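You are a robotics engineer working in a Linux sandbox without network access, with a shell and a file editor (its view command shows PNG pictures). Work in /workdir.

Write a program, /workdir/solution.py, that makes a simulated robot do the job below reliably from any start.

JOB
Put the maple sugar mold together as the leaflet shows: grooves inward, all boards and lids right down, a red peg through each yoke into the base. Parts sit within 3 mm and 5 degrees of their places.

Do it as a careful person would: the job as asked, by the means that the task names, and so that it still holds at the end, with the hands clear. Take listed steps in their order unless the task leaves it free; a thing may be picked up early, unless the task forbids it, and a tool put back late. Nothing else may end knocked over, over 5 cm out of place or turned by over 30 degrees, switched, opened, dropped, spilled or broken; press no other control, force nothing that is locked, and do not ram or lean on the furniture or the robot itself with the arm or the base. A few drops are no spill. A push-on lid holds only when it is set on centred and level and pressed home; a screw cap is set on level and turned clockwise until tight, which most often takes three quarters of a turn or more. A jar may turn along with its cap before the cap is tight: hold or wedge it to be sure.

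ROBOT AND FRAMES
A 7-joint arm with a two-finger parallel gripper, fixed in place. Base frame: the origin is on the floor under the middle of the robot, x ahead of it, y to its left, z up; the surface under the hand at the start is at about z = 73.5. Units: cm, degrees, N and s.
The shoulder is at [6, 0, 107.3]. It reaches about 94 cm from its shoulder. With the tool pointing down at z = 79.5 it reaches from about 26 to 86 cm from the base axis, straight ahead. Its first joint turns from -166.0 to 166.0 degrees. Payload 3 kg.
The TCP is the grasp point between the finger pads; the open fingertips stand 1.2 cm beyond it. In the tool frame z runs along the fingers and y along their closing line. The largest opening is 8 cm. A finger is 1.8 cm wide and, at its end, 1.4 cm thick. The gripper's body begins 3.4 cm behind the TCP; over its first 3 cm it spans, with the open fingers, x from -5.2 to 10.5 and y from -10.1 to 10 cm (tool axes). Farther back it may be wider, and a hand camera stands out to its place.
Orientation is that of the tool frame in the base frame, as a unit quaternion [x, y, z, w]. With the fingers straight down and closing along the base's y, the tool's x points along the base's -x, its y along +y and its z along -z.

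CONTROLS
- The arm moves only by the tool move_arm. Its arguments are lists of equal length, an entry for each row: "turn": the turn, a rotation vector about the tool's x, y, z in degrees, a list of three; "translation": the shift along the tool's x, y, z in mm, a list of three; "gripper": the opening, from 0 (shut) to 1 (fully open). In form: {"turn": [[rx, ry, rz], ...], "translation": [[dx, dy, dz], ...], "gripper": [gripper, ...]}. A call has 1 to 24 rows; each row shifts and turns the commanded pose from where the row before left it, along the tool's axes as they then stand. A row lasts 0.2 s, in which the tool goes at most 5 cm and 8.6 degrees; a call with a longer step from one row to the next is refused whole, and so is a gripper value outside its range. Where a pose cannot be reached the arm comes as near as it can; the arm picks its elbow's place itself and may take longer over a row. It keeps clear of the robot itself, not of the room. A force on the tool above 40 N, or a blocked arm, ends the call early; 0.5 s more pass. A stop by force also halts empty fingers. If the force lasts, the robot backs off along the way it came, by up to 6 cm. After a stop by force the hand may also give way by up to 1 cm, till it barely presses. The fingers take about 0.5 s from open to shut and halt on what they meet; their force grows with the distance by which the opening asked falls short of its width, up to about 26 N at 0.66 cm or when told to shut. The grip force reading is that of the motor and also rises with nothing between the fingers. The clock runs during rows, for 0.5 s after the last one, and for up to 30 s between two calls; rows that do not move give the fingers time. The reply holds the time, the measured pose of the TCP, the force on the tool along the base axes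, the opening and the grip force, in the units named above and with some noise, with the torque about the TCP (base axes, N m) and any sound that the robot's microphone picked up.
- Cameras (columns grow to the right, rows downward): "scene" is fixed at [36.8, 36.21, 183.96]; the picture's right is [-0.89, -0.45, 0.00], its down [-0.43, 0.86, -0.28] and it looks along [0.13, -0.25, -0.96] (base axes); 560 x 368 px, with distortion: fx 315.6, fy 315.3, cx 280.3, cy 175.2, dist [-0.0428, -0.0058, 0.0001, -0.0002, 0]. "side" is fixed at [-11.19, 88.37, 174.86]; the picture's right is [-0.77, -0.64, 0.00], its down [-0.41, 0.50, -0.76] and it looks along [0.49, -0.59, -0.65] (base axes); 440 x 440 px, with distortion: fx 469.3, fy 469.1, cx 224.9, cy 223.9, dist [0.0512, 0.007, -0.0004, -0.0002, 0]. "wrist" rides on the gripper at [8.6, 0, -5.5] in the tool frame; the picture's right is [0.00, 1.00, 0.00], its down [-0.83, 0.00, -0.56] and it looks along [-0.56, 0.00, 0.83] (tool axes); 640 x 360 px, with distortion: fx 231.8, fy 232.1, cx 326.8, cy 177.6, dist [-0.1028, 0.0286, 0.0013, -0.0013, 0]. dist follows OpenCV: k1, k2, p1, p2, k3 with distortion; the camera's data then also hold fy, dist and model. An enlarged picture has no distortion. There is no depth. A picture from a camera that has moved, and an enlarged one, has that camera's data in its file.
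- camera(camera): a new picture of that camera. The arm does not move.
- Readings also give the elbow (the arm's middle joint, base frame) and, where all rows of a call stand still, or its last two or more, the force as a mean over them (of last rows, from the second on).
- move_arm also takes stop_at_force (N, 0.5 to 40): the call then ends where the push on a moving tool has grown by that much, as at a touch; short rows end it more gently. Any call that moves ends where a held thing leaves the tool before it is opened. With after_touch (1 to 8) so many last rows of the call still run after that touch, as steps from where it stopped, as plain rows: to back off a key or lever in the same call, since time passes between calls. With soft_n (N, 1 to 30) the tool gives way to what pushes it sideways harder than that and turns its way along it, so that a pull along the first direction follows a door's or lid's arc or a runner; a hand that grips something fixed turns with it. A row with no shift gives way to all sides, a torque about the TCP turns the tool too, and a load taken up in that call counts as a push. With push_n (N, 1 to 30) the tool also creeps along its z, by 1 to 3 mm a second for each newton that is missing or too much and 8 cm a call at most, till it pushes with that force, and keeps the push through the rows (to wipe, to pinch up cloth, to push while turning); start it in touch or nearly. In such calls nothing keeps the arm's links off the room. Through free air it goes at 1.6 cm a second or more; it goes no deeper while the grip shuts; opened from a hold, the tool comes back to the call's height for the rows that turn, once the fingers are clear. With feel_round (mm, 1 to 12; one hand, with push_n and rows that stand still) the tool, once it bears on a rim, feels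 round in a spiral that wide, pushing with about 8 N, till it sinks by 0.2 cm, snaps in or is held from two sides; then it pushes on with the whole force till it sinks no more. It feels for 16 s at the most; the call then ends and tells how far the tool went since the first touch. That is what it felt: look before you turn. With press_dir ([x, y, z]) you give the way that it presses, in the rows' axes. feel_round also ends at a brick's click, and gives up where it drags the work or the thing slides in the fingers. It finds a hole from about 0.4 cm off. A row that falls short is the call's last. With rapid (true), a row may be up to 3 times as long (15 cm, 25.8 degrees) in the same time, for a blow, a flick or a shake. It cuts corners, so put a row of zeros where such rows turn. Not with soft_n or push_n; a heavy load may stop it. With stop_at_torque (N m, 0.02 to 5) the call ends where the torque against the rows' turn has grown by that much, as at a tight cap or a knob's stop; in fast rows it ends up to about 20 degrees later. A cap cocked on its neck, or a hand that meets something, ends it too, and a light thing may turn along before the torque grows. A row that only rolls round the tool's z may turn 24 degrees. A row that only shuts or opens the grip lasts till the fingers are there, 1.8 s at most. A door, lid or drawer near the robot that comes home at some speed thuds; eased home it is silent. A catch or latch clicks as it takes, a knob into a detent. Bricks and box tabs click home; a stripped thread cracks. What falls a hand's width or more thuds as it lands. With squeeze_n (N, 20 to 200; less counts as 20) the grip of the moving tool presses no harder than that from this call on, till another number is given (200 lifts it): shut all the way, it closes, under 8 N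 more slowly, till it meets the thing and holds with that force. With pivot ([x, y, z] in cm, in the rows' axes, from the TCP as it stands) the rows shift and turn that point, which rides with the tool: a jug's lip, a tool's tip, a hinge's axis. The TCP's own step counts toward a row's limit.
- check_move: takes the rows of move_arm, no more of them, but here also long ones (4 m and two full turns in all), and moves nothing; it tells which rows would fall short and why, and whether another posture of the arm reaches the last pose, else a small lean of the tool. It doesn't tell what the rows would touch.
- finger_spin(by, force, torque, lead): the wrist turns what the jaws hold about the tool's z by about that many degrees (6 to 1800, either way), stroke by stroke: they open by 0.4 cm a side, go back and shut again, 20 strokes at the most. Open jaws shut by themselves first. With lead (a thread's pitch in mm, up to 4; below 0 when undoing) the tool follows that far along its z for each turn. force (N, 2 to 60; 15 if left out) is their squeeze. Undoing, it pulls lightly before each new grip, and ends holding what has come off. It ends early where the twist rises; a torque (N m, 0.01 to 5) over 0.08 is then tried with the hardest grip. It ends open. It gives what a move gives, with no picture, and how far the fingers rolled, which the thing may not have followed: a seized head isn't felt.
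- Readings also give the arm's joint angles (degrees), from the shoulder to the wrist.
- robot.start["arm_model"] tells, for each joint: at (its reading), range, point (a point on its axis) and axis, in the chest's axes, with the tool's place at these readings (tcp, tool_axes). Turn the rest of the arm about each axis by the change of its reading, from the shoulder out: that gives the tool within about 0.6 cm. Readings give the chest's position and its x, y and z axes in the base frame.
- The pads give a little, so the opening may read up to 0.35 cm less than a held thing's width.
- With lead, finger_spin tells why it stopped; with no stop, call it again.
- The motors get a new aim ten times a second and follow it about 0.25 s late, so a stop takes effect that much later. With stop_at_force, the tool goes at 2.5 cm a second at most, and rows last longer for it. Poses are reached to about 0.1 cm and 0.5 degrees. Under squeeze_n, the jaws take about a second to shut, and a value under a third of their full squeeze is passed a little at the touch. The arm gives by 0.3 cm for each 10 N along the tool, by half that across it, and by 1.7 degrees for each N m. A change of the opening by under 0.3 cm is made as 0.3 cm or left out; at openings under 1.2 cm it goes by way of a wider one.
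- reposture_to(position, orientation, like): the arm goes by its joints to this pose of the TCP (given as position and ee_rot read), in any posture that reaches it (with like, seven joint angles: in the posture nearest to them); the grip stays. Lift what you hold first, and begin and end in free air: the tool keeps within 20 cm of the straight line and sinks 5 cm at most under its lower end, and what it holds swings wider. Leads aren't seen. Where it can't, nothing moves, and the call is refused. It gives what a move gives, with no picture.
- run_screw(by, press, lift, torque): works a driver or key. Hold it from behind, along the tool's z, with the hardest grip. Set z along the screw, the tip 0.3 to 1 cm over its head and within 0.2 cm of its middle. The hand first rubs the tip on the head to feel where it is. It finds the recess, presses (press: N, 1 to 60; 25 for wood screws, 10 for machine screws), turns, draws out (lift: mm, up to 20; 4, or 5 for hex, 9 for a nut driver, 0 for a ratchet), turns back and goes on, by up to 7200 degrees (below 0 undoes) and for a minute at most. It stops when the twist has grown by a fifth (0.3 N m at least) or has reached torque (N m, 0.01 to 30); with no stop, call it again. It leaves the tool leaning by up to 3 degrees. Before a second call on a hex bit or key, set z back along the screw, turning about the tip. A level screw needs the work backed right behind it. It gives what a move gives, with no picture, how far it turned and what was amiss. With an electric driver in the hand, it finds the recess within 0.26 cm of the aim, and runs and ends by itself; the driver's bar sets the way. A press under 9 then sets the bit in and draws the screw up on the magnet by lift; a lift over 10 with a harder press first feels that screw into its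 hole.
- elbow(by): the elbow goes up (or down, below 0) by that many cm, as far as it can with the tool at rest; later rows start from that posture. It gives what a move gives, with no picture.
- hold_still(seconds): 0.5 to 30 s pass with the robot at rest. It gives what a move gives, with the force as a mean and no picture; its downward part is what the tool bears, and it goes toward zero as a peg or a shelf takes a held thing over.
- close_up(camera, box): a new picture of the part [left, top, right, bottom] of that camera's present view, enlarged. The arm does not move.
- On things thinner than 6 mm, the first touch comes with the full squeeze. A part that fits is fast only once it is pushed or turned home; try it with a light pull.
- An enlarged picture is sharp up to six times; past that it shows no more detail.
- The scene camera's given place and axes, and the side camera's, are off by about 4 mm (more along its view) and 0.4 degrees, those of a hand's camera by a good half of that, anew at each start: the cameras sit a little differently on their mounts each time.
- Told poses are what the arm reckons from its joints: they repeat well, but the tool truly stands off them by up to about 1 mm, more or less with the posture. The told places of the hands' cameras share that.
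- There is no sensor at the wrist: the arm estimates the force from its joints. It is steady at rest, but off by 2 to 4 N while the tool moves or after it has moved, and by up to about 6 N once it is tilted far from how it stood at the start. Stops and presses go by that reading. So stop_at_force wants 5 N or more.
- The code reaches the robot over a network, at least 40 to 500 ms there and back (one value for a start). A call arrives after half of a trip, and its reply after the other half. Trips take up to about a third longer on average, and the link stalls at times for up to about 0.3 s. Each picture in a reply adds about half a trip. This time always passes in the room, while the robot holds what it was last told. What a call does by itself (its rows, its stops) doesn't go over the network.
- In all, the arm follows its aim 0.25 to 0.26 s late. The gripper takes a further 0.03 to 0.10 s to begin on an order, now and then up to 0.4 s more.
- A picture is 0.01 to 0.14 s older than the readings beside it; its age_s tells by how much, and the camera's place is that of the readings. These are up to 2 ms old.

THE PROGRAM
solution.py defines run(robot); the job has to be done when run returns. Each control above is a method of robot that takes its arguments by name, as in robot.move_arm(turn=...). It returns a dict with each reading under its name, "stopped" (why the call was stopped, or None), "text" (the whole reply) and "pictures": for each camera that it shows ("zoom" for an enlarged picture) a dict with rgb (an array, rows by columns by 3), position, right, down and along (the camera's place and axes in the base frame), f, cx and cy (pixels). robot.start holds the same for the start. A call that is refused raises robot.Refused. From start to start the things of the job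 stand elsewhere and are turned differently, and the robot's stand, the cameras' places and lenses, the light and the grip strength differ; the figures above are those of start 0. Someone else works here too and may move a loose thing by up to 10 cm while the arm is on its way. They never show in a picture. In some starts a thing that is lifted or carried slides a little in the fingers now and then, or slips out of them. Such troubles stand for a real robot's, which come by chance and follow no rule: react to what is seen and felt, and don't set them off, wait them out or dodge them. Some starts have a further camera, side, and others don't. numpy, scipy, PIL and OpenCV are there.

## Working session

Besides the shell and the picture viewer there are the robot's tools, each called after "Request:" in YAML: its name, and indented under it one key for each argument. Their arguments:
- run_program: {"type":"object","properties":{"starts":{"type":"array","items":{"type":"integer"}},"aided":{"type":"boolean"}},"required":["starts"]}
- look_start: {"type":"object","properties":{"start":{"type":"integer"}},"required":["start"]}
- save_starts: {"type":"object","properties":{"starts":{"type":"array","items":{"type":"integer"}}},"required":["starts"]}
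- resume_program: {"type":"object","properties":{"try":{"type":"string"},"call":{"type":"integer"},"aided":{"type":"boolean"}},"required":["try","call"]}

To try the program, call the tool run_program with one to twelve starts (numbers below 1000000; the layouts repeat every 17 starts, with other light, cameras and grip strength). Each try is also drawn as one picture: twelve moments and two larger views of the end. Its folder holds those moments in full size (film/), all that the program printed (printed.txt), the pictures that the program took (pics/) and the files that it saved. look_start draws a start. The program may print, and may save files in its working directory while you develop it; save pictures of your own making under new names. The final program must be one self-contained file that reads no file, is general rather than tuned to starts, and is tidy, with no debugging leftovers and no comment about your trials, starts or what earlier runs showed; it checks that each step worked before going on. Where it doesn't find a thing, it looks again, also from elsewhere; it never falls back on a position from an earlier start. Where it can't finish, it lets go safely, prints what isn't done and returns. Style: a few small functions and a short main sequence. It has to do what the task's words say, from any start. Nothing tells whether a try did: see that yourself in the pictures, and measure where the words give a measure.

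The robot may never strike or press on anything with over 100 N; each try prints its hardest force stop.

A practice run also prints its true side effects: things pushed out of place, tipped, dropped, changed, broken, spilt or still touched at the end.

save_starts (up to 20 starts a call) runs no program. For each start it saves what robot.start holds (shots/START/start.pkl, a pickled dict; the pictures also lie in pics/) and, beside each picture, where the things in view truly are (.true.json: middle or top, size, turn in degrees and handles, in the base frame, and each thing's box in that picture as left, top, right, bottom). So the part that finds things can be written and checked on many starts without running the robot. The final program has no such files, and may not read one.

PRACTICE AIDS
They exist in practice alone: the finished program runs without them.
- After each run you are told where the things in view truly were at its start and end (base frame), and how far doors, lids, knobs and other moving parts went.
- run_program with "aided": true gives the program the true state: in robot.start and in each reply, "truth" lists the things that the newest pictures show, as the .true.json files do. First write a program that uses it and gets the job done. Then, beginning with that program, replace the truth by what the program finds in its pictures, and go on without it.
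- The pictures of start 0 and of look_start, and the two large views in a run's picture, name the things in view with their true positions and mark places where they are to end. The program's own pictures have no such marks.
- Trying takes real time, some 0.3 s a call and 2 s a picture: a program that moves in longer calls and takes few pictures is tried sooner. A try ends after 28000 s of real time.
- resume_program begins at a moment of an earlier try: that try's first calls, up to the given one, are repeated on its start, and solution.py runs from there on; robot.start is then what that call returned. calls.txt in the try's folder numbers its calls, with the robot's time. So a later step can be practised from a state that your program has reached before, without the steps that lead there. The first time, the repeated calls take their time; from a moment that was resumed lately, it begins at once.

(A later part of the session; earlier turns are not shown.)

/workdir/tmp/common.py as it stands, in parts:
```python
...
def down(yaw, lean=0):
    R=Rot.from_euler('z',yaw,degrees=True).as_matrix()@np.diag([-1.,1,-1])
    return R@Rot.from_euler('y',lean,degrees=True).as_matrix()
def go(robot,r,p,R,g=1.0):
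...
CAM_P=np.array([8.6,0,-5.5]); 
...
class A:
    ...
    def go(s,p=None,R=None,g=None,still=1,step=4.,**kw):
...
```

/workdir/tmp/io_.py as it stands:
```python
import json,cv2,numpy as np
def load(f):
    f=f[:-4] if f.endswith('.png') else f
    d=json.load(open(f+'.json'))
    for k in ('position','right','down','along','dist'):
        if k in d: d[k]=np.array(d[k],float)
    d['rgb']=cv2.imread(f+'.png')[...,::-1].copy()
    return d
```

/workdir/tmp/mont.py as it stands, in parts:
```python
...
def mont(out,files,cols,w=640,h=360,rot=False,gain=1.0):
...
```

View /workdir/tmp/a.png

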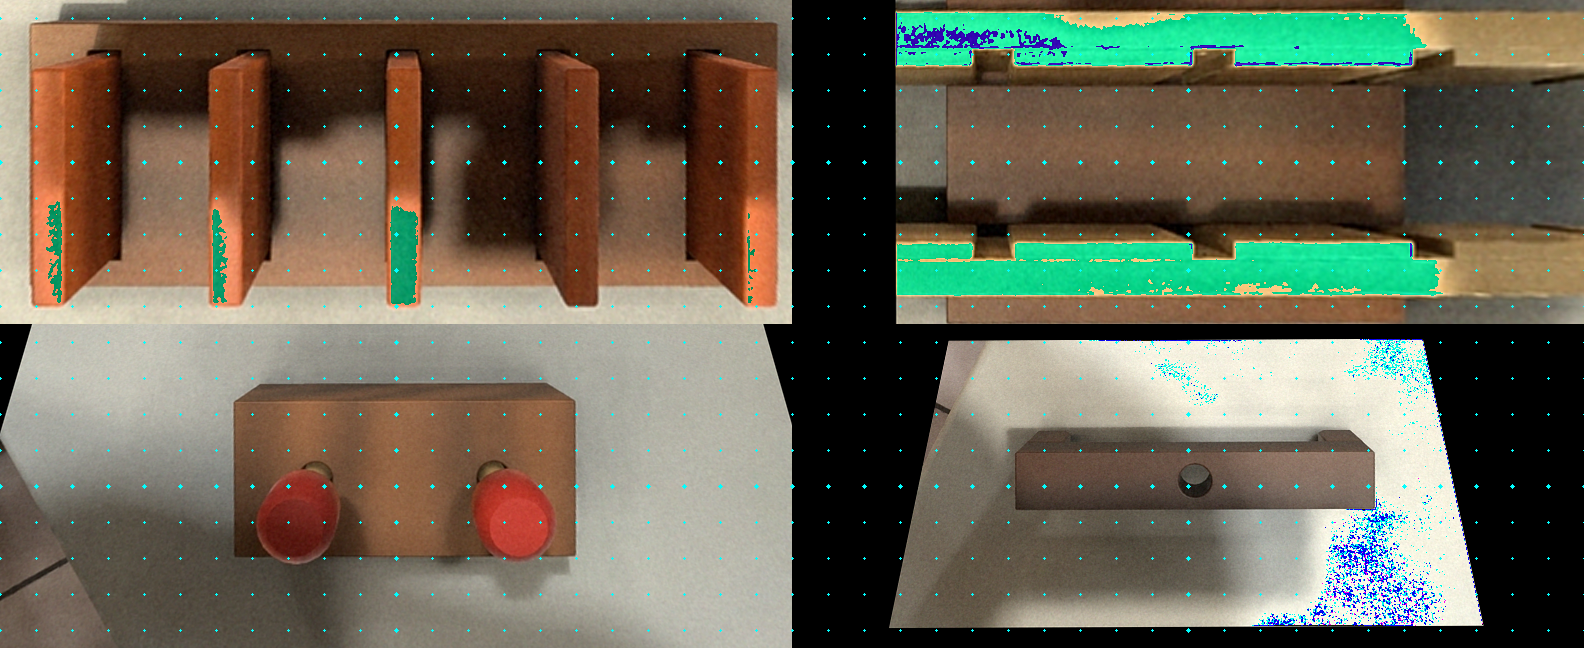

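```bash
mkdir -p /workdir/src; cd /workdir/src; cat > p1_geometry.py <<'EOF'
"""Assemble the maple sugar mold: side boards, cross boards, yokes, pegs, lids.

Parts are located by fitting edge models of them to pictures of the wrist camera.
Lengths are in cm, angles in degrees, and a pose is a 4 x 4 matrix.
"""
import itertools

import cv2
import numpy as np
from numpy.linalg import inv, norm
from scipy import ndimage
from scipy.optimize import least_squares
from scipy.spatial.transform import Rotation

UP = np.array([0.0, 0.0, 1.0])


# ---------------------------------------------------------------- poses

def frame(rotation, place):
    pose = np.eye(4)
    pose[:3, :3], pose[:3, 3] = rotation, place
    return pose


def shift(x=0.0, y=0.0, z=0.0):
    return frame(np.eye(3), (x, y, z))


def turn(x=0.0, y=0.0, z=0.0):
    return frame(Rotation.from_rotvec((x, y, z), degrees=True).as_matrix(), 0)


def step(six):
    """The pose that shifts by six[:3] and turns by the rotation vector six[3:]."""
    return shift(*six[:3]) @ turn(*six[3:])


def six_of(pose):
    return np.r_[pose[:3, 3], Rotation.from_matrix(pose[:3, :3]).as_rotvec(degrees=True)]


def apply(pose, points):
    return np.asarray(points) @ pose[:3, :3].T + pose[:3, 3]


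def unit(vectors):
    return vectors / (norm(vectors, axis=-1, keepdims=True) + 1e-12)


def dot(a, b):
    return np.sum(a * b, axis=-1)


def heading(vector):
    return np.degrees(np.arctan2(vector[1], vector[0]))


def wrap(angle, period=360):
    return (angle + period / 2) % period - period / 2


EOF
cat > p2_shapes.py <<'EOF'
# ---------------------------------------------------------------- shapes

def box(x, y, z):
    """A box from three ranges; a single number stands for a centred width."""
    return np.array([(-r / 2, r / 2) if np.isscalar(r) else sorted(r) for r in (x, y, z)], float).T


def around(middle, width):
    return middle - width / 2, middle + width / 2


def box_edges(boxes, bevel, spacing):
    """Samples on the edges of a union of boxes: point, tangent, two face normals, radius."""
    cuts = [np.unique(boxes[:, :, axis].round(4)) for axis in range(3)]
    cells = np.stack(np.meshgrid(*[(c[1:] + c[:-1]) / 2 for c in cuts], indexing="ij"), -1)[..., None, :]
    solid = np.pad(((cells > boxes[:, 0]) & (cells < boxes[:, 1])).all(-1).any(-1), 1)
    for a, b, c in ((0, 1, 2), (1, 2, 0), (2, 0, 1)):
        grid, (tangent, u, v) = solid.transpose(a, b, c), np.eye(3)[[a, b, c]]
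        for i, j, k in np.ndindex(len(cuts[a]) - 1, len(cuts[b]), len(cuts[c])):
            four = grid[i + 1, j:j + 2, k:k + 2]
            if four.sum() % 2:
                convex = four.sum() == 1
                su, sv = (1 - 2 * np.argwhere(four == convex)[0]) * (1 if convex else -1)
                low, high = cuts[a][i:i + 2]
                count = int((high - low) / spacing + 0.6)
                for t in low + (high - low) * (np.arange(count) + 0.5) / max(count, 1):
                    yield t * tangent + cuts[b][j] * u + cuts[c][k] * v, tangent, su * u, sv * v, bevel * convex


def ring_edges(x, y, z, radius, facing):
    for angle in np.linspace(0, 2 * np.pi, 20, endpoint=False):
        out = np.array([np.cos(angle), np.sin(angle), 0])
        yield (x, y, z) + radius * out, np.cross(UP, out), facing * UP, out, 0


class Shape:
    """A solid of boxes and upright rods (x, y, z0, z1, radius), with round holes (x, y, z, radius)."""

    def __init__(self, boxes=(), rods=(), holes=(), bevel=0.0, spacing=0.35):
        self.rods, self.holes = rods, holes
        edges = list(box_edges(np.array(boxes), bevel, spacing)) if boxes else []
        for hole in holes:
            edges += ring_edges(*hole, 1)
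        for x, y, z0, z1, radius in rods:
            for z in np.arange(z0 + 0.1, z1, 0.2):
                edges += [((x, y, z), side * UP, 0 * UP, 0 * UP, radius) for side in (1, -1)]
        self.points, self.tangents, self.face_a, self.face_b, self.radii = map(np.array, zip(*edges))
        self.boxes = np.array(list(boxes)).reshape(-1, 2, 3)

    def outline(self, eye):
        """The edge samples as they show from eye, and the outward direction at each."""
        sight = unit(eye - self.points)
        graze, middle = unit(np.cross(self.tangents, sight)), self.face_a + self.face_b
        graze *= np.where(dot(graze, middle) < 0, -1, 1)[:, None]
        crease = dot(sight, self.face_a) * dot(sight, self.face_b) > 0
        outward = np.where(crease[:, None], unit(middle), graze)
        return self.points + self.radii[:, None] * (outward - middle), outward

    def hides(self, points, eye):
        """Which points cannot be seen from eye through this solid."""
        ray, hidden = eye - points + 1e-9, np.zeros(len(points), bool)
        if len(self.boxes):
            ends = (self.boxes[None] - points[:, None, None]) / ray[:, None, None]
            enter, leave = ends.min(2).max(2), ends.max(2).min(2)
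            hidden |= (np.maximum(enter, 0) < np.minimum(leave, 1)).any(1)
        for x, y, z0, z1, radius in self.rods:
            span = np.clip(np.sort(((z0, z1) - points[:, 2:]) / ray[:, 2:]), 0, 1)
            offset = points[:, :2] - (x, y)
            nearest = np.clip(-dot(offset, ray[:, :2]) / dot(ray[:, :2], ray[:, :2]), *span.T)
            hidden |= (span[:, 0] < span[:, 1]) & (norm(offset + nearest[:, None] * ray[:, :2], axis=1) < radius)
        return hidden


EOF
cat > p4_vision.py <<'EOF'
# ---------------------------------------------------------------- fitting shapes to pictures

MOUNT = shift(8.565, 0, -5.513) @ turn(y=-34.24) @ turn(z=90)
LIGHT_AND_HUES = np.array([[1, 1, 1], [6, -6, 0], [0, 5, -5]], np.float32) / 3
RANDOM = np.random.default_rng(0)


class View:
    """An enlarged, undistorted picture with the poses of its camera and of the tool."""

    def __init__(self, picture, mount=MOUNT):
        told = frame(np.c_[picture["right"], picture["down"], picture["along"]], picture["position"])
        self.tool = step(six_of(told)) @ inv(MOUNT)
        self.camera = self.tool @ mount
        self.f, self.centre = picture["f"], np.array([picture["cx"], picture["cy"]])
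        self.rgb = picture["rgb"]
        smooth = cv2.GaussianBlur(self.rgb.astype(np.float32), (0, 0), 0.7)
        self.tones = np.log(smooth + 14) @ LIGHT_AND_HUES.T

    def pixels(self, points):
        seen = apply(inv(self.camera), points)
        return self.centre + self.f * seen[..., :2] / np.maximum(seen[..., 2:], 0.1)

    def covers(self, pixels, margin=3):
        return ((pixels > margin) & (pixels < np.array(self.rgb.shape[1::-1]) - 1 - margin)).all(-1)

    def sample(self, pixels):
        return cv2.remap(self.tones, pixels.astype(np.float32), None, cv2.INTER_LINEAR,
                         borderMode=cv2.BORDER_REPLICATE)


def visible_edges(view, shape, pose, others):
    """The points and tangents, in the base frame, of those edge samples that the view can show."""
    eye = view.camera[:3, 3]
    points, outward = shape.outline(apply(inv(pose), eye))
    probes, points = apply(pose, points + 0.05 * outward), apply(pose, points)
    keep = np.flatnonzero(view.covers(view.pixels(points)))
    for other, place in [(shape, pose), *others]:
        local = inv(place)
        keep = keep[~other.hides(apply(local, probes[keep]), apply(local, eye))]
    return points[keep], shape.tangents[keep] @ pose[:3, :3].T


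def edge_profiles(view, points, tangents, pivot, reach):
    """Edge strength across each sample, and how a small step of the pivot frame moves the sample."""
    pixels = view.pixels(points)
    along = unit(view.pixels(points + 0.01 * tangents) - pixels)
    across = along[:, ::-1] * (1, -1)
    moves = [(view.pixels(apply(pivot @ step(d) @ inv(pivot), points)) - pixels) / 1e-3 for d in 1e-3 * np.eye(6)]
    line = pixels[:, None] + np.arange(-reach - 1, reach + 2)[:, None] * across[:, None]
    tones = np.mean([view.sample(line + k * along[:, None]) for k in (-3, -1.5, 0, 1.5, 3)], 0)
    return norm(tones[:, 2:] - tones[:, :-2], axis=2), dot(np.array(moves), across).T


def best_step(strength, motion, sigma):
    """Annealed random search for the step that lays the most samples on edges."""
    reach = strength.shape[1] // 2
    merit = strength ** 2 / (strength ** 2 + 0.15 ** 2)
    best, spread = np.zeros((1, 6)), 1.0
    blur = max(1.0, np.median(norm(motion * sigma, axis=1)) / 4)
    for _ in range(5):
        wide = ndimage.gaussian_filter1d(ndimage.maximum_filter1d(merit, int(blur) | 1), max(blur / 2, 0.6))
        tries = np.r_[best, best[RANDOM.integers(len(best), size=900)] + RANDOM.normal(size=(900, 6)) * sigma * spread]
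        column = np.clip(np.rint(tries @ motion.T).astype(int) + reach, 0, 2 * reach)
        score = wide[np.arange(len(wide)), column].mean(1) - 0.004 * ((tries / sigma) ** 2).sum(1)
        best, spread, blur = tries[np.argsort(-score)[:12]], spread * 0.5, max(1.0, blur * 0.55)
    return best[0]


def edge_peaks(strength):
    """For each column of the profiles: the place of its peak, if it is one, and the peak's merit."""
    left, mid, right = strength[:, :-2], strength[:, 1:-1], strength[:, 2:]
    peak = (mid > left) & (mid >= right)
    places = np.arange(mid.shape[1]) - mid.shape[1] // 2 + (right - left) / (2 * np.maximum(2 * mid - left - right, 1e-6))
    return np.where(peak, places, 99), peak * mid ** 2 / (mid ** 2 + 0.12 ** 2)


class Fit:
    """The pose of a shape in a view, sought within about sigma (a step of the pivot frame) of a guess."""

    def __init__(self, view, shape, guess, sigma, others=(), pivot=None):
        pivot = guess if pivot is None else pivot
        self.view, self.pose, self.support, self.count = view, guess, 0.0, 0
        sigma, total = np.array(sigma, float), np.zeros(6)
        for stage in range(4):
            points, tangents = visible_edges(view, shape, self.pose, others)
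            self.count = len(points)
            if self.count < 12:
                return
            here = pivot @ step(total)
            strength, motion = edge_profiles(view, points, tangents, here, 6)
            if stage == 0:
                reach = int(np.clip(3 * np.percentile(norm(motion * sigma, axis=1), 90), 6, 90))
                thin = slice(None, None, 1 + self.count // 400)
                change = best_step(*edge_profiles(view, points[thin], tangents[thin], here, reach), sigma)
            else:
                change = self.polish(strength, motion, sigma, total, (2.5, 1.5, 1.0)[stage - 1])
            total = six_of(step(total) @ step(change))
            self.pose = pivot @ step(total) @ inv(pivot) @ guess
        self.moved = total

    def polish(self, strength, motion, sigma, total, window):
        """Robust least squares on the nearest edge peaks."""
        places, merit = edge_peaks(strength)
        change, rows = np.zeros(6), np.arange(len(places))
        for _ in range(6):
            miss = places - (motion @ change)[:, None]
            weights = merit * np.exp(-0.5 * (miss / window) ** 2)
            pick = weights.argmax(1)
            weighted = motion.T * weights[rows, pick] / 1.5 ** 2
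            self.information = weighted @ motion
            change = change + np.linalg.solve(self.information + np.diag(sigma ** -2.0),
                                              weighted @ miss[rows, pick] - (total + change) / sigma ** 2)
        self.support = np.mean((merit * (abs(miss) < 1.5)).max(1) > 0.4)
        self.miss, self.weights = miss[rows, pick], weights[rows, pick]
        return change


EOF
cat > p3_parts.py <<'EOF'
# ---------------------------------------------------------------- the parts

GROOVES = (-10.4, -5.2, 0.0, 5.2, 10.4)
RACK_SLOTS = (-8.4, -4.2, 0.0, 4.2, 8.4)


def gaps(middles, width, length):
    """The ranges that are left of a centred length when slots of this width are cut at the middles."""
    ends = [-length / 2, *[e for m in middles for e in around(m, width)], length / 2]
    return list(zip(ends[::2], ends[1::2]))


def base_shape(L=31.2, W=11.6, H=2.4, sl=28.12, sw=1.42, sy=3.15, d=0.8, hx=12.4, hr=0.46):
    return Shape([box(L, W, (0, H - d))] + [box(L, y, (H - d, H)) for y in gaps((-sy, sy), sw, W)]
                 + [box(x, W, (H - d, H)) for x in gaps((0,), sl, L)],
                 holes=[(x, 0, H, hr) for x in (-hx, hx)], spacing=0.5)


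def side_shape(L=28., H=5.6, T=0.9, n0=11.5, n1=13.3, nd=0.8, gw=0.92, rl=23., r0=0.):
    back = (-0.65, -0.65 + T)
    return Shape([box(L, back, (0, H - nd)), box(2 * n0, back, (0, H))]
                 + [box(x, back, (0, H)) for x in gaps((0,), 2 * n1, L)]
                 + [box(x, (back[1], 0.65), (r0, H)) for x in gaps(GROOVES, gw, 2 * n0)])


def cross_shape(T=0.8, W=5.6, H=4.8, bevel=0.1):
    return Shape([box(T, W, (0, H))], bevel=bevel, spacing=0.15)


def yoke_shape(T=1.6, L=10., H=3.2, bar=1.4, gap=7.8, hr=0.46):
    return Shape([box(T, L, (H - bar, H))] + [box(T, y, (0, H)) for y in gaps((0,), gap, L)],
                 holes=[(0, 0, H, hr)], spacing=0.2)


def peg_shape(r=0.4, R=0.9, neck=6.4):
    return Shape(rods=[(0, 0, 0.5, neck, r), (0, 0, neck, 8.3, R)], holes=[(0, 0, 8.6, 0.7)])


def lid_shape(X=5., Y=6.2, z0=0.6, z1=1.2, px=4.2, py=4.8, R=0.9, bevel=0.1):
    return Shape([box(X, Y, (z0, z1)), box(px, py, (0, z0))], rods=[(0, 0, z1, 3.3, R)], bevel=bevel, spacing=0.2)


def cross_rack_shape(L=20.8, W=7.4, H=2.0, sw=0.92, sl=5.8):
    return Shape([box(L, W, (0, 0.6))] + [box(x, W, (0, H)) for x in gaps(RACK_SLOTS, sw, L)]
                 + [box(L, y, (0, H)) for y in gaps((0,), sl, W)])


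def side_rack_shape(L=12.6, W=8.8, H=2.4, sw=1.42, sy=2.7):
    return Shape([box(L, W, (0, 0.6))] + [box(L, y, (0, H)) for y in gaps((-sy, sy), sw, W)])


def block_shape(L=9.5, W=4.3, H=4.6, hx=2.5):
    return Shape([box(L, W, (0, H))], holes=[(x, 0, H, 0.46) for x in (-hx, hx)], spacing=0.25)


def hand_shape(opening):
    half = opening / 2
    return Shape([box(2.1, (s * (half + 0.05), s * (half + 1.6)), (-1.4, 1.35)) for s in (-1, 1)]
                 + [box(2.6, (s * (half + 0.4), s * (half + 3.0)), (-4, -0.9)) for s in (-1, 1)]
                 + [box(6.4, 20, (-10, -3.6))], spacing=3)


EOF
cd ../tmp; cat > dev.py <<'EOF'
import glob,sys
exec(''.join(open(f).read() for f in sorted(glob.glob('/workdir/src/p[1-4]*.py'))))
from io_ import load; from mont import mont
np.set_printoptions(precision=3,suppress=True,linewidth=170)
def at(x,y,z,yaw): return shift(x,y,z)@turn(z=yaw)
def draw(view,items,others=(),k=2,gain=1.5):
    im=cv2.resize(np.clip(view.rgb[...,::-1]*float(gain),0,255).astype(np.uint8),None,fx=k,fy=k,interpolation=cv2.INTER_CUBIC)
    for i,(s,p) in enumerate(items):
        P,_=visible_edges(view,s,p,[x for j,x in enumerate(items) if j!=i]+list(others))
        for u in view.pixels(P): cv2.circle(im,tuple(int(x) for x in ((u+.5)*k-.5)*16),16,(0,255,0) if i%2==0 else (255,255,0),-1,cv2.LINE_AA,4)
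    return im
EOF
cat > t1.py <<'EOF'
from dev import *
import time
P='../runs/003_start0/pics/'
B=base_shape(); ims=[]
for n in ('010','015','019'):
    v=View(load(P+n+'_zoom')); t=time.time()
    f=Fit(v,B,at(63.4,6.3,73.5,119),[.4,.4,.3,.4,.4,.8])
    print(n,six_of(inv(at(63.4,6.3,73.5,119))@f.pose),f.support,f.count,np.sqrt(np.average(f.miss**2,weights=f.weights)),np.sqrt(np.diag(inv(f.information))),time.time()-t)
    ims.append(draw(v,[(B,f.pose)]))
mont('a.png',ims[:2],1,w=1280,h=720)
EOF
python3 t1.py
```

```text
010 [ 0.246  0.14  -0.019  0.176 -0.178  0.629] 0.9427244582043344 646 0.3899605568720634 [0.018 0.006 0.013 0.156 0.127 0.029] 0.04538893699645996
015 [ 0.247 -0.258 -0.004  0.141 -0.148  0.598] 0.9333333333333333 420 0.4253091208868361 [0.062 0.014 0.035 0.471 0.283 0.054] 0.030666351318359375
019 [-0.218 -0.221 -0.013  0.022  0.225  0.624] 0.9922958397534669 649 0.41240425083792437 [0.018 0.006 0.013 0.157 0.13  0.029] 0.041826725006103516
```

```bash
cd /workdir; cat tmp/common.py > solution.py; cat >> solution.py <<'EOF'
def run(robot):
    a=A(robot); log=[]
    B=[t for t in robot.start['truth'] if t['name'].startswith('sugar')][0]
    X=np.array(B['centre'])+[0,0,1.2]; az=np.degrees(np.arctan2(X[1],X[0]-6))
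    y0=az+((B['yaw']+90-az+110)%180-110)
    def view(yaw,lean,dist,roll=0,X=X):
        R=down(yaw,lean)@Rot.from_euler('x',roll,degrees=True).as_matrix(); ax=R@np.array([-0.3,0,0.95])
        a.go(X-ax*dist-R@CAM_P,R,still=2)
        r=robot.close_up(camera='wrist',box=[120,0,520,225]); 
        log.append((dict(yaw=yaw,lean=lean,dist=dist,roll=roll),{k:v for k,v in a.r.items() if k not in('truth','pictures')},{k:v for k,v in r.items() if k!='truth'}))
    a.go(a.p+[0,0,5])
    view(y0,0,22); view(y0,20,22); view(y0,-20,24); view(y0,0,22,20); view(y0,0,22,-20);view(y0,0,32)
    view(y0+90,0,22); view(y0+180,0,22); view(y0+180,20,22);  view(y0+90,0,22); view(y0,0,22)
    for g in (1,0):
        a.go(g=g,still=4)
        r=robot.close_up(camera='wrist',box=[160,170,490,355]); log.append((dict(g=g),{k:v for k,v in a.r.items() if k not in('truth','pictures')},{k:v for k,v in r.items() if k!='truth'}))
    pickle.dump((B,log),open('log.pkl','wb'))
    rng=np.random.default_rng(0)
    def e():
        p,R=pose(a.r); return np.r_[p-tp,np.degrees(Rot.from_matrix(R@tR.T).as_rotvec())]
    np.set_printoptions(precision=2,suppress=True,linewidth=200)
    for mode in ('int','int','back','back','wig','wig'):
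        tp=X+[rng.uniform(-8,8),rng.uniform(-8,8),8]; tR=down(y0+rng.uniform(0,90))
        a.go(tp+[0,0,3],tR); a.go(tp,tR); o=[]
        for k in range(6):
            E=e(); o.append('%2.0f %2.0f %2.0f %2.0f'%(E[0]*100,E[1]*100,E[2]*100,E[5]*100))
            p=a.p-E[:3]*0.9; R=Rot.from_rotvec(-np.radians(E[3:])*0.9).as_matrix()@a.R
            if mode=='back': a.go(p+[0,0,1.5],R,still=0)
            if mode=='wig': a.go(p+[.4,.4,.6],R@Rot.from_rotvec([.02,.02,.02]).as_matrix(),still=0)
            a.go(p,R)
        a.go(a.p+[0,0,-0.5],step=0.25); E=e(); o.append('dn %2.0f %2.0f'%(E[0]*100,E[1]*100))
        print(mode,' | '.join(o))
EOF
```

```text
(no output)
```

Request:
run_program:
  starts: [1,5,10]
  aided: true

```text
start 1: the program ran to its end; ended at 125 s after 105 calls; force stops 0; side effects: none; picture: runs/006_start1/film.png
truly, at the start (base frame, cm): sugar mold base middle [60.7, 9.2, 74.7], turned 22.0 degrees; grooved side board middle [75.6, 39.9, 76.9], turned -78.0 degrees; grooved side board middle [70.3, 38.7, 76.9], turned 102.0 degrees; cross board middle [58.3, 41.2, 76.5], turned -83.0 degrees; cross board middle [58.8, 37.1, 76.5], turned -83.0 degrees; cross board middle [59.2, 32.9, 76.5], turned -83.0 degrees; cross board middle [59.7, 28.7, 76.5], turned -83.0 degrees; cross board middle [60.2, 24.5, 76.5], turned -83.0 degrees; dark yoke middle [55.3, -6.7, 75.1], turned -117.0 degrees; red peg middle [53.8, -26.9, 78.4], turned -68.0 degrees; dark yoke middle [49.3, -18.9, 75.1], turned -85.0 degrees; red peg middle [58.5, -25.0, 78.4], turned -68.0 degrees; press lid middle [68.1, -13.3, 75.3], turned -82.0 degrees; press lid middle [68.2, -22.0, 75.3], turned -90.0 degrees; press lid middle [76.7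, -9.2, 75.3], turned -101.0 degrees; press lid middle [79.5, -22.2, 75.3], turned -53.0 degrees
truly, at the end (base frame, cm): sugar mold base middle [60.7, 9.2, 74.7], turned 22.0 degrees; grooved side board middle [75.6, 39.9, 76.9], turned -78.0 degrees; grooved side board middle [70.3, 38.7, 76.9], turned 102.0 degrees; cross board middle [58.3, 41.2, 76.5], turned -83.0 degrees; cross board middle [58.8, 37.1, 76.5], turned -83.0 degrees; cross board middle [59.2, 32.9, 76.5], turned -83.0 degrees; cross board middle [59.7, 28.7, 76.5], turned -83.0 degrees; cross board middle [60.2, 24.5, 76.5], turned -83.0 degrees; dark yoke middle [55.3, -6.7, 75.1], turned -117.0 degrees; red peg middle [53.8, -26.9, 78.4], turned -68.0 degrees; dark yoke middle [49.3, -18.9, 75.1], turned -85.0 degrees; red peg middle [58.5, -25.0, 78.4], turned -68.0 degrees; press lid middle [68.1, -13.3, 75.3], turned -82.0 degrees; press lid middle [68.2, -22.0, 75.3], turned -90.0 degrees; press lid middle [76.7, -9.2, 75.3], turned -101.0 degrees; press lid middle [79.5, -22.2, 75.3], turned -53.0 degrees
int -0  0 -5 -21 |  2  3  8 -21 | -6 -3 -2 30 |  2  4 -4 -21 |  2 -3  0 30 |  2 -2  1 -21 | dn  4 -1
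int  3  2  9 -1 |  4  2 -1 -1 |  4  2 -1 -1 | -3 -3 -2 -1 | -2 -3 -2 -1 |  4  5 -1 -1 | dn -0  1
back  3 -1  3 -15 |  3 -0  4 -15 | -3 -1 -1 43 | -1 -2  2 -15 |  0  2 -4 -15 |  5  2  0 -15 | dn  1 -0
back 10 -1  0 -7 | -3  2 -2 -7 | -1 -7  0  9 |  2  2  7  9 | -0  5 -2 -7 | -0  4  3 -7 | dn -0 -9
wig -2 -6  4 -42 |  8  2  7 15 | -2 -4 -2 15 | -2 10 -4 15 |  3 -7  4 -42 | -1  1  0 15 | dn  5  4
wig  3 -4  7 -7 | -0  7  1 -7 |  5 -1  1  4 | -3  4 -2  4 | -5 -6  1 16 |  7  2  1  4 | dn  2 -4

start 5: the program ran to its end; ended at 113 s after 105 calls; force stops 0; side effects: none; picture: runs/006_start5/film.png
truly, at the start (base frame, cm): sugar mold base middle [55.8, -33.0, 74.7], turned -124.0 degrees; grooved side board middle [86.8, -16.5, 76.9], turned -134.0 degrees; grooved side board middle [83.0, -12.7, 76.9], turned 46.0 degrees; cross board middle [66.7, 5.1, 76.5], turned -123.0 degrees; cross board middle [64.4, 1.6, 76.5], turned -123.0 degrees; cross board middle [62.2, -1.9, 76.5], turned -123.0 degrees; cross board middle [59.9, -5.4, 76.5], turned -123.0 degrees; cross board middle [57.6, -9.0, 76.5], turned -123.0 degrees; dark yoke middle [35.2, -32.3, 75.1], turned 159.0 degrees; red peg middle [25.1, -63.7, 78.4], turned -96.0 degrees; dark yoke middle [23.6, -43.2, 75.1], turned -122.0 degrees; red peg middle [30.1, -64.2, 78.4], turned -96.0 degrees; press lid middle [39.7, -47.8, 75.3], turned -128.0 degrees; press lid middle [34.8, -56.3, 75.3], turned -142.0 degrees; press lid middle [46.2, -54.6, 75.3], turned -135.0 degrees; press lid middle [50.8, -69.1, 75.3], turned -143.0 degrees
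truly, at the end (base frame, cm): sugar mold base middle [55.8, -33.0, 74.7], turned -124.0 degrees; grooved side board middle [86.8, -16.5, 76.9], turned -134.0 degrees; grooved side board middle [83.0, -12.7, 76.9], turned 46.0 degrees; cross board middle [66.7, 5.1, 76.5], turned -123.0 degrees; cross board middle [64.4, 1.6, 76.5], turned -123.0 degrees; cross board middle [62.2, -1.9, 76.5], turned -123.0 degrees; cross board middle [59.9, -5.4, 76.5], turned -123.0 degrees; cross board middle [57.6, -9.0, 76.5], turned -123.0 degrees; dark yoke middle [35.2, -32.3, 75.1], turned 159.0 degrees; red peg middle [25.1, -63.7, 78.4], turned -96.0 degrees; dark yoke middle [23.6, -43.2, 75.1], turned -122.0 degrees; red peg middle [30.1, -64.2, 78.4], turned -96.0 degrees; press lid middle [39.7, -47.8, 75.3], turned -128.0 degrees; press lid middle [34.8, -56.3, 75.3], turned -142.0 degrees; press lid middle [46.2, -54.6, 75.3], turned -135.0 degrees; press lid middle [50.8, -69.1, 75.3], turned -143.0 degrees
int  6 -8  0 -7 | -3  4 -1  4 |  1  0  0  4 | -1  2  0  4 | -1  1 -1 -7 | -1  0  0 -7 | dn  2  1
int  1  3 -4  1 |  1  2  3  1 |  1 -3  2  1 |  1 -3  1 -9 |  2 -3  2 -9 |  6  7 -3  1 | dn -8  2
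back -4  1 -2 13 |  3 -2  1 -22 |  1 -0 -1 -22 |  0 -0  6 25 |  0 -0 -4 25 |  4  4 -2 -22 | dn -2 -1
back  3 -3  5 15 |  3 -4 -6 -33 | -1 10  4 15 | -3 -8  2 15 |  4  6 -6 15 | -1  3 -3 -22 | dn -0 -1
wig -2  0 -4 -9 |  4 -4  2 -9 | -2 -1 -2 -9 | -2  1  8 -9 |  4  3 -1 38 | -3 -5  1 -20 | dn  3  1
wig -0 -4 -2  9 |  1  3  1  9 |  3 -2  7 -37 | -0  2  6 -3 | -1  2 -11  9 |  2 -3  2  9 | dn -1 -2

start 10: the program ran to its end; ended at 120 s after 105 calls; force stops 0; side effects: none; picture: runs/006_start10/film.png
truly, at the start (base frame, cm): sugar mold base middle [61.3, 13.2, 74.7], turned -155.0 degrees; grooved side board middle [72.3, 42.5, 76.9], turned -91.0 degrees; grooved side board middle [66.9, 42.6, 76.9], turned 89.0 degrees; cross board middle [57.8, 52.9, 76.5], turned -109.0 degrees; cross board middle [56.5, 48.9, 76.5], turned -109.0 degrees; cross board middle [55.1, 44.9, 76.5], turned -109.0 degrees; cross board middle [53.8, 40.9, 76.5], turned -109.0 degrees; cross board middle [52.5, 36.9, 76.5], turned -109.0 degrees; dark yoke middle [50.2, -4.8, 75.1], turned -82.0 degrees; red peg middle [65.5, -22.6, 78.4], turned -122.0 degrees; dark yoke middle [51.8, -16.9, 75.1], turned -122.0 degrees; red peg middle [69.8, -25.2, 78.4], turned -122.0 degrees; press lid middle [67.7, -6.7, 75.3], turned -76.0 degrees; press lid middle [63.3, -14.7, 75.3], turned -88.0 degrees; press lid middle [84.7, -5.9, 75.3], turned -90.0 degrees; press lid middle [80.2, -14.5, 75.3], turned -70.0 degrees
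truly, at the end (base frame, cm): sugar mold base middle [61.3, 13.2, 74.7], turned -155.0 degrees; grooved side board middle [72.3, 42.5, 76.9], turned -91.0 degrees; grooved side board middle [66.9, 42.6, 76.9], turned 89.0 degrees; cross board middle [57.8, 52.9, 76.5], turned -109.0 degrees; cross board middle [56.5, 48.9, 76.5], turned -109.0 degrees; cross board middle [55.1, 44.9, 76.5], turned -109.0 degrees; cross board middle [53.8, 40.9, 76.5], turned -109.0 degrees; cross board middle [52.5, 36.9, 76.5], turned -109.0 degrees; dark yoke middle [50.2, -4.8, 75.1], turned -82.0 degrees; red peg middle [65.5, -22.6, 78.4], turned -122.0 degrees; dark yoke middle [51.8, -16.9, 75.1], turned -122.0 degrees; red peg middle [69.8, -25.2, 78.4], turned -122.0 degrees; press lid middle [67.7, -6.7, 75.3], turned -76.0 degrees; press lid middle [63.3, -14.7, 75.3], turned -88.0 degrees; press lid middle [84.7, -5.9, 75.3], turned -90.0 degrees; press lid middle [80.2, -14.5, 75.3], turned -70.0 degrees
int  3  3  1 -18 |  3  2  1 -28 | -2 -2 -1 23 | -2 -2 -2 29 | -2 -2 -1 -28 |  3  0 -1 39 | dn  4 -1
int  4  1  2 10 |  5  1  3 10 | -2 -0 -1 -35 | -2 -0 -1 -35 | -0 -1  1 10 | -1 -0  0 10 | dn  5  5
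back -1  1  2 -14 |  3  1  4 -14 |  1 -3 -5 -14 | -1 -2  2 33 |  0  3 -8 -14 |  3 -1  5 -2 | dn -6  4
back  5 -3  2 -18 | -1 -0  1 -8 |  2  2 -3 -8 |  2  3 -2 -8 |  1  2 -1 33 |  2  4  4  7 | dn -0 -8
wig  1 -2 -3 -10 | -5  7  2 -10 |  0 -5  5 -21 |  5  2 -2 25 |  1  1  4 -21 | -2 -9 -1 36 | dn  0  1
wig  2  1  3 -17 |  5 -1  1 -6 | -1 -1  3  6 |  1  4 -1  6 | -2 -5 -9  6 |  2  3  6  6 | dn  1 -1
```

```bash
cd /workdir/tmp; cat > t2.py <<'EOF'
from dev import *
import pickle
B=base_shape()
def calib(fits,guess):
    arm=np.diag(np.array([.03,.03,.03,.03,.03,.03])**2)
    W=[np.linalg.cholesky(inv(inv(f.information)*.25+arm)).T for f in fits]
    seen=[inv(f.view.camera)@f.pose for f in fits]
    def errs(x): return [six_of(inv(guess@step(x[6:]))@f.view.tool@MOUNT@step(x[:6])@s) for f,s in zip(fits,seen)]
    def res(x): return np.r_[np.concatenate([w@e for w,e in zip(W,errs(x))]),x/[.25,.25,.25,.25,.25,.25,5,5,.07,.06,.06,5]]
    r=least_squares(res,np.zeros(12)); return r.x,np.array(errs(r.x)),np.sqrt(np.diag(inv(r.jac.T@r.jac)))
for s in (1,5,10):
    T,log=pickle.load(open(f'../runs/006_start{s}/log.pkl','rb'))
    G=at(*T['centre'][:2],73.5,T['yaw']); fits=[]; D=[]
    for m,r,z in log:
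        v=View(z['pictures']['zoom'])
        D.append(six_of(inv(v.tool)@frame(Rotation.from_quat(r['ee_rot']).as_matrix(),r['position'])))
        if 'yaw' in m: fits.append(Fit(v,B,G,[.4,.4,.3,.4,.4,.8]))
    print(s,'told diff',np.mean(D,0),np.std(D,0), [k for k in z if k not in('pictures',)] if s==1 else '')
    x,e,sd=calib(fits,G); print(x,'\n',sd); print(e if s==1 else e.std(0))
    for sub in ([0,6,7],[0,7],[1,2,3,4,7]):
        print(sub,calib([fits[i] for i in sub],G)[0][:6])
    mount=MOUNT@step(x[:6])
    ims=[]
    for m,r,z in log[-2:]:
        v=View(z['pictures']['zoom'],mount); im=np.clip(v.rgb[...,::-1]*2.,0,255).astype(np.uint8); h=r['grip_width']/2
        for sy in(-1,1):
            for X in ([.9,h,1.2],[.9,h+1.4,1.2],[.9,h,-1],[-.9,h,-1]):
                u=v.pixels(apply(v.tool,np.array(X)*[1,sy,1])); cv2.circle(im,tuple(int(a) for a in u*16),24,(0,255,0),-1,cv2.LINE_AA,4)
        ims.append(im)
    cv2.imwrite(f'f{s}.png',np.hstack(ims)[60:])
mont('a.png',['f1.png','f5.png','f10.png'],1,w=1280,h=300)
EOF
python3 t2.py
```

```text
1 told diff [ 0.003 -0.001  0.     0.035 -0.056 -0.085] [0.016 0.028 0.026 0.033 0.05  0.032] ['stopped', 'text', '1.78 times; it has an f, cx and cy of its own']
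[ 0.132  0.173 -0.108  0.042  0.071  0.179 -0.057 -0.03  -0.007 -0.052  0.009  0.262] 
 [0.019 0.024 0.031 0.03  0.052 0.083 0.011 0.011 0.035 0.031 0.025 0.093]
[[ 0.015 -0.002 -0.004 -0.091 -0.007 -0.008]
 [-0.021  0.015 -0.01   0.004 -0.012  0.017]
 [-0.    -0.042 -0.031  0.062  0.036 -0.022]
 [ 0.024 -0.031 -0.011 -0.118  0.042 -0.065]
 [-0.026  0.014  0.002 -0.207 -0.106  0.086]
 [-0.001 -0.008 -0.04   0.02  -0.012  0.007]
 [-0.014 -0.005  0.034  0.122  0.158 -0.041]
 [ 0.02   0.004  0.019  0.196 -0.006  0.017]
 [ 0.001  0.012  0.008 -0.036 -0.009  0.011]
 [ 0.008  0.024  0.025  0.131  0.144 -0.054]
 [ 0.008  0.015 -0.    -0.1   -0.007  0.024]]
[0, 6, 7] [ 0.121  0.194 -0.076  0.105  0.144  0.074]
[0, 7] [ 0.123  0.212 -0.079  0.171  0.135  0.076]
[1, 2, 3, 4, 7] [ 0.146  0.183 -0.113  0.06   0.057  0.198]
5 told diff [ 0.007  0.004 -0.001 -0.004 -0.021 -0.119] [0.017 0.021 0.013 0.042 0.038 0.035] 
[-0.086  0.135 -0.019 -0.083  0.072  0.26  -0.006  0.058  0.02  -0.03   0.027 -0.022] 
 [0.02  0.024 0.031 0.031 0.052 0.083 0.011 0.011 0.035 0.031 0.025 0.094]
[0.024 0.022 0.022 0.12  0.058 0.038]
[0, 6, 7] [-0.097  0.156  0.029  0.025  0.16   0.115]
[0, 7] [-0.094  0.164  0.025  0.086  0.155  0.117]
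[1, 2, 3, 4, 7] [-0.067  0.137 -0.031 -0.059  0.032  0.292]
10 told diff [ 0.016  0.004 -0.014  0.003 -0.006 -0.022] [0.02  0.025 0.013 0.076 0.06  0.03 ] 
[-0.248  0.059  0.24  -0.13   0.123  0.021 -0.068  0.067  0.011  0.068  0.055 -0.211] 
 [0.019 0.023 0.031 0.03  0.051 0.081 0.011 0.011 0.035 0.03  0.024 0.091]
[0.021 0.014 0.022 0.087 0.056 0.036]
[0, 6, 7] [-0.214  0.083  0.254 -0.068  0.081  0.078]
[0, 7] [-0.207  0.095  0.25  -0.042  0.071  0.073]
[1, 2, 3, 4, 7] [-0.253  0.054  0.233 -0.124  0.111  0.044]
```

View /workdir/tmp/a.png

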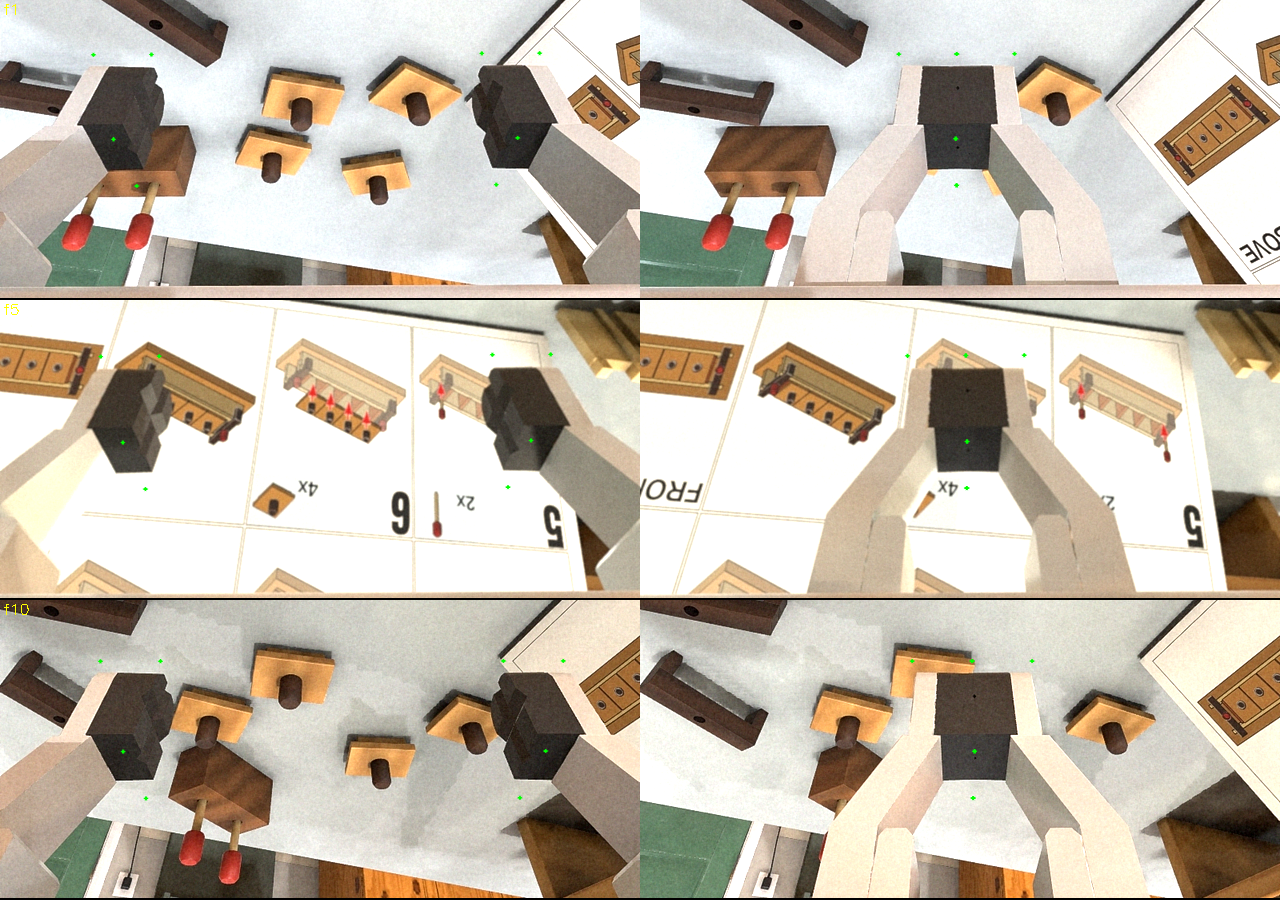

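```bash
cd /workdir/tmp; cat > t3.py <<'EOF'
from dev import *
import pickle
for s in (1,):
    T,log=pickle.load(open(f'../runs/006_start{s}/log.pkl','rb'))
    for m,r,z in log:
        v=View(z['pictures']['zoom']); P=frame(Rotation.from_quat(r['ee_rot']).as_matrix(),r['position'])
        print(list(m.values())[:2],P[:3,3]-v.tool[:3,3],six_of(P@inv(v.tool))[3:],r['chest position'],r['joint angles'][-1])
EOF
python3 t3.py
```

```text
[np.float64(-67.99999999999999), 0] [-0.009  0.016  0.027] [-0.075  0.045  0.137] [-0.02, 0.0, 107.29] 73.5
[np.float64(-67.99999999999999), 20] [ 0.011 -0.045 -0.006] [-0.123 -0.018  0.079] [-0.02, 0.0, 107.29] 49.2
[np.float64(-67.99999999999999), -20] [-0.006  0.029  0.022] [-0.125 -0.009  0.074] [-0.02, 0.0, 107.29] 106.3
[np.float64(-67.99999999999999), 0] [-0.005  0.01  -0.085] [-0.049  0.032  0.073] [-0.02, 0.0, 107.29] 76.8
[np.float64(-67.99999999999999), 0] [-0.043 -0.014 -0.012] [-0.083  0.002  0.077] [-0.03, 0.0, 107.29] 48.7
[np.float64(-67.99999999999999), 0] [-0.027 -0.008  0.013] [-0.048 -0.007  0.027] [-0.02, 0.0, 107.29] 78.1
[np.float64(22.000000000000014), 0] [-0.037  0.035 -0.005] [-0.066 -0.019  0.09 ] [-0.02, 0.0, 107.29] -11.0
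[np.float64(112.00000000000001), 0] [-0.045 -0.02   0.006] [-0.017  0.024  0.156] [-0.02, 0.0, 107.29] -96.3
[np.float64(112.00000000000001), 20] [-0.022 -0.006 -0.001] [ 0.057 -0.041  0.131] [-0.02, 0.0, 107.29] -64.5
[np.float64(22.000000000000014), 0] [-0.006 -0.021 -0.007] [-0.065  0.018  0.059] [-0.02, 0.0, 107.29] -10.4
[np.float64(-67.99999999999999), 0] [-0.014 -0.009  0.007] [-0.098 -0.028  0.083] [-0.02, 0.0, 107.29] 73.4
[1] [-0.015 -0.009 -0.012] [-0.1   -0.027  0.075] [-0.02, 0.0, 107.29] 73.4
[0] [-0.024 -0.009 -0.002] [-0.1   -0.03   0.076] [-0.02, 0.0, 107.29] 73.4
```

```bash
cd /workdir/tmp; cat >> dev.py <<'EOF'
def calib(fits,guess):
    arm=np.diag(np.array([.03,.03,.03,.03,.03,.03])**2)
    W=[np.linalg.cholesky(inv(inv(f.information)*.25+arm)).T for f in fits]
    seen=[inv(f.view.camera)@f.pose for f in fits]
    def errs(x): return [six_of(inv(guess@step(x[6:]))@f.view.tool@MOUNT@step(x[:6])@s) for f,s in zip(fits,seen)]
    def res(x): return np.r_[np.concatenate([w@e for w,e in zip(W,errs(x))]),x/[.25,.25,.25,.25,.25,.25,5,5,.07,.06,.06,5]]
    r=least_squares(res,np.zeros(12)); return MOUNT@step(r.x[:6]),guess@step(r.x[6:])
def tune(make,params,cases,steps=(0.2,0.08,0.03,0.012),fixed={}):
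    """cases: (view,guess,sigma,others)"""
    params=dict(params); cases=[list(c) for c in cases]
    def score(p,upd=False):
        S=make(**p,**fixed); t=0
        for c in cases:
            f=Fit(c[0],S,c[1],c[2],c[3])
            if f.count>=12: t+=np.mean(f.weights*np.exp(-.5*(f.miss/.8)**2))
        return t/len(cases)
    for st in steps:
        for k in params:
            vals=params[k]+st*np.arange(-2,3); sc=np.array([score({**params,k:v}) for v in vals])
            if st<.1:
                w=np.exp((sc-sc.max())/.004); params[k]=round(float(w@vals/w.sum()),3)
            elif sc.max()>sc[2]+.004: params[k]=round(float(vals[sc.argmax()]),3)
    print(make.__name__,params,round(score(params),3)); return make(**params,**fixed)
EOF
cat > t4.py <<'EOF'
from dev import *
P='../runs/003_start0/pics/'
B=base_shape(); G=at(63.4,6.3,73.5,119)
mount,G=calib([Fit(View(load(P+n+'_zoom')),B,G,[.4,.4,.3,.4,.4,.8]) for n in ('010','015','019')],G)
V=lambda n,P=P: View(load(P+n+'_zoom'),mount)
sg=[.1,.1,.03,.1,.1,.4]
def cases(ns,S,g,others=(),s0=[.2,.2,.03,.1,.1,.7]):
    return [(V(n),Fit(V(n),S,g,s0,others).pose,sg,others) for n in ns]
if __name__=='__main__':
    tune(base_shape,dict(sl=28.12,sw=1.42,sy=3.15,d=.8,hx=12.4,hr=.46),cases(('010','015','019'),B,G),steps=(.04,.015))
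    S=side_shape(); s1,s2=at(73.2,41,74.1,83),at(67.9,41.65,74.1,-97); SR=at(70.55,41.33,73.5,83); R=side_rack_shape()
    ns=('027','032','036')
    S=tune(side_shape,dict(T=.9,n0=11.5,n1=13.3,nd=.8,gw=.92,r0=0.01),cases(ns,S,s1,[(S,s2),(R,SR)])+cases(ns,S,s2,[(S,s1),(R,SR)]),steps=(.08,.03,.012))
    R=tune(side_rack_shape,dict(H=2.4,L=12.6,W=8.8,sw=1.42),cases(ns,R,SR,[(S,s1),(S,s2)]),steps=(.3,.2,.08,.03))
    C=cross_shape(); CR=at(52.7,38,73.5,79); cs=[(C,CR@shift(x,0,.6)) for x in RACK_SLOTS]
    ns=('041','045','050')
    tune(cross_rack_shape,dict(H=2.,L=20.8,W=7.4,sw=.92,sl=5.8),cases(ns,cross_rack_shape(),CR,cs),steps=(.2,.08,.03))
    tune(cross_shape,dict(bevel=.1),cases(ns,C,cs[2][1],cs[:2]+cs[3:]+[(cross_rack_shape(),CR)]),steps=(.04,.02))
    tune(yoke_shape,dict(bar=1.4,gap=7.8,hr=.46),cases(('055','059','064'),yoke_shape(),at(48.7,-14.7,73.5,-63)))
    tune(block_shape,dict(H=4.6,L=9.5,W=4.3,hx=2.5),cases(('068','073'),block_shape(),at(52.7,-34.5,73.5,-29)),steps=(.2,.15,.08,.03))
    tune(lid_shape,dict(z1=1.2,z0=.6,R=.9,bevel=.1),cases(('077','082'),lid_shape(),at(67.5,-16.7,73.5,-88)),steps=(.04,.04,.02))
EOF
time python3 t4.py
```

```text
base_shape {'sl': 28.177, 'sw': 1.449, 'sy': 3.149, 'd': 0.795, 'hx': 12.416, 'hr': 0.407} 0.804
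side_shape {'T': 0.897, 'n0': 11.49, 'n1': 13.316, 'nd': 0.798, 'gw': 0.933, 'r0': 0.059} 0.64
side_rack_shape {'H': 1.944, 'L': 12.996, 'W': 9.594, 'sw': 1.014} 0.765
cross_rack_shape {'H': 1.798, 'L': 21.039, 'W': 7.4, 'sw': 0.675, 'sl': 5.553} 0.809
cross_shape {'bevel': 0.144} 0.778
yoke_shape {'bar': 1.387, 'gap': 7.907, 'hr': 0.47} 0.721
block_shape {'H': 4.697, 'L': 9.424, 'W': 4.312, 'hx': 2.42} 0.654
lid_shape {'z1': 1.4, 'z0': 0.594, 'R': 0.906, 'bevel': 0.137} 0.764
real	1m4.476s
user	1m58.006s
sys	0m3.307s
```

```bash
cd /workdir/tmp; cat > t5.py <<'EOF'
from t4 import *
Q='../runs/005_start0/pics/'
H=hand_shape
ims=[]
def held(n,S,rel,w,sig):
    v=V(n,Q); o=[(H(w),v.tool)]
    f=Fit(v,S,v.tool@rel,sig,o,pivot=v.tool); print(n,f.moved,f.support,f.count,np.sqrt(np.diag(inv(f.information+np.diag(np.array(sig,float)**-2)))))
    ims.append(draw(v,[(S,f.pose)],o,gain=1.8)); return v,f,o
F=turn(y=180)
sg=[.15,.03,.15,.3,1,.3]
held('027',yoke_shape(gap=7.9),F@shift(z=-3.35)@turn(z=90),1.6,sg)
held('081',cross_shape(bevel=.14),F@shift(z=-4.4)@turn(z=90),.8,sg)
held('046',peg_shape(),F@shift(z=-7.9),1.8,[.1,.03,.15,.5,1,.01])
held('059',lid_shape(z1=1.4,bevel=.14),F@shift(z=-3.25)@turn(z=90),1.8,[.1,.03,.15,.5,1,2])
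mont('a.png',ims,2,w=900,h=506)
EOF
python3 t5.py
```

```text
027 [-0.174  0.004  0.054 -0.025  0.48  -0.202] 0.9495798319327731 119 [0.014 0.008 0.018 0.179 0.242 0.118]
081 [-0.082  0.011  0.119 -0.39   0.127 -0.244] 1.0 101 [0.052 0.008 0.058 0.13  0.813 0.206]
046 [-0.029 -0.019  0.     0.109 -0.103  0.   ] 1.0 52 [0.085 0.017 0.15  0.198 0.895 0.01 ]
059 [-0.053 -0.003 -0.129 -0.105  0.394 -0.127] 0.9428571428571428 70 [0.029 0.012 0.032 0.374 0.786 0.334]
```

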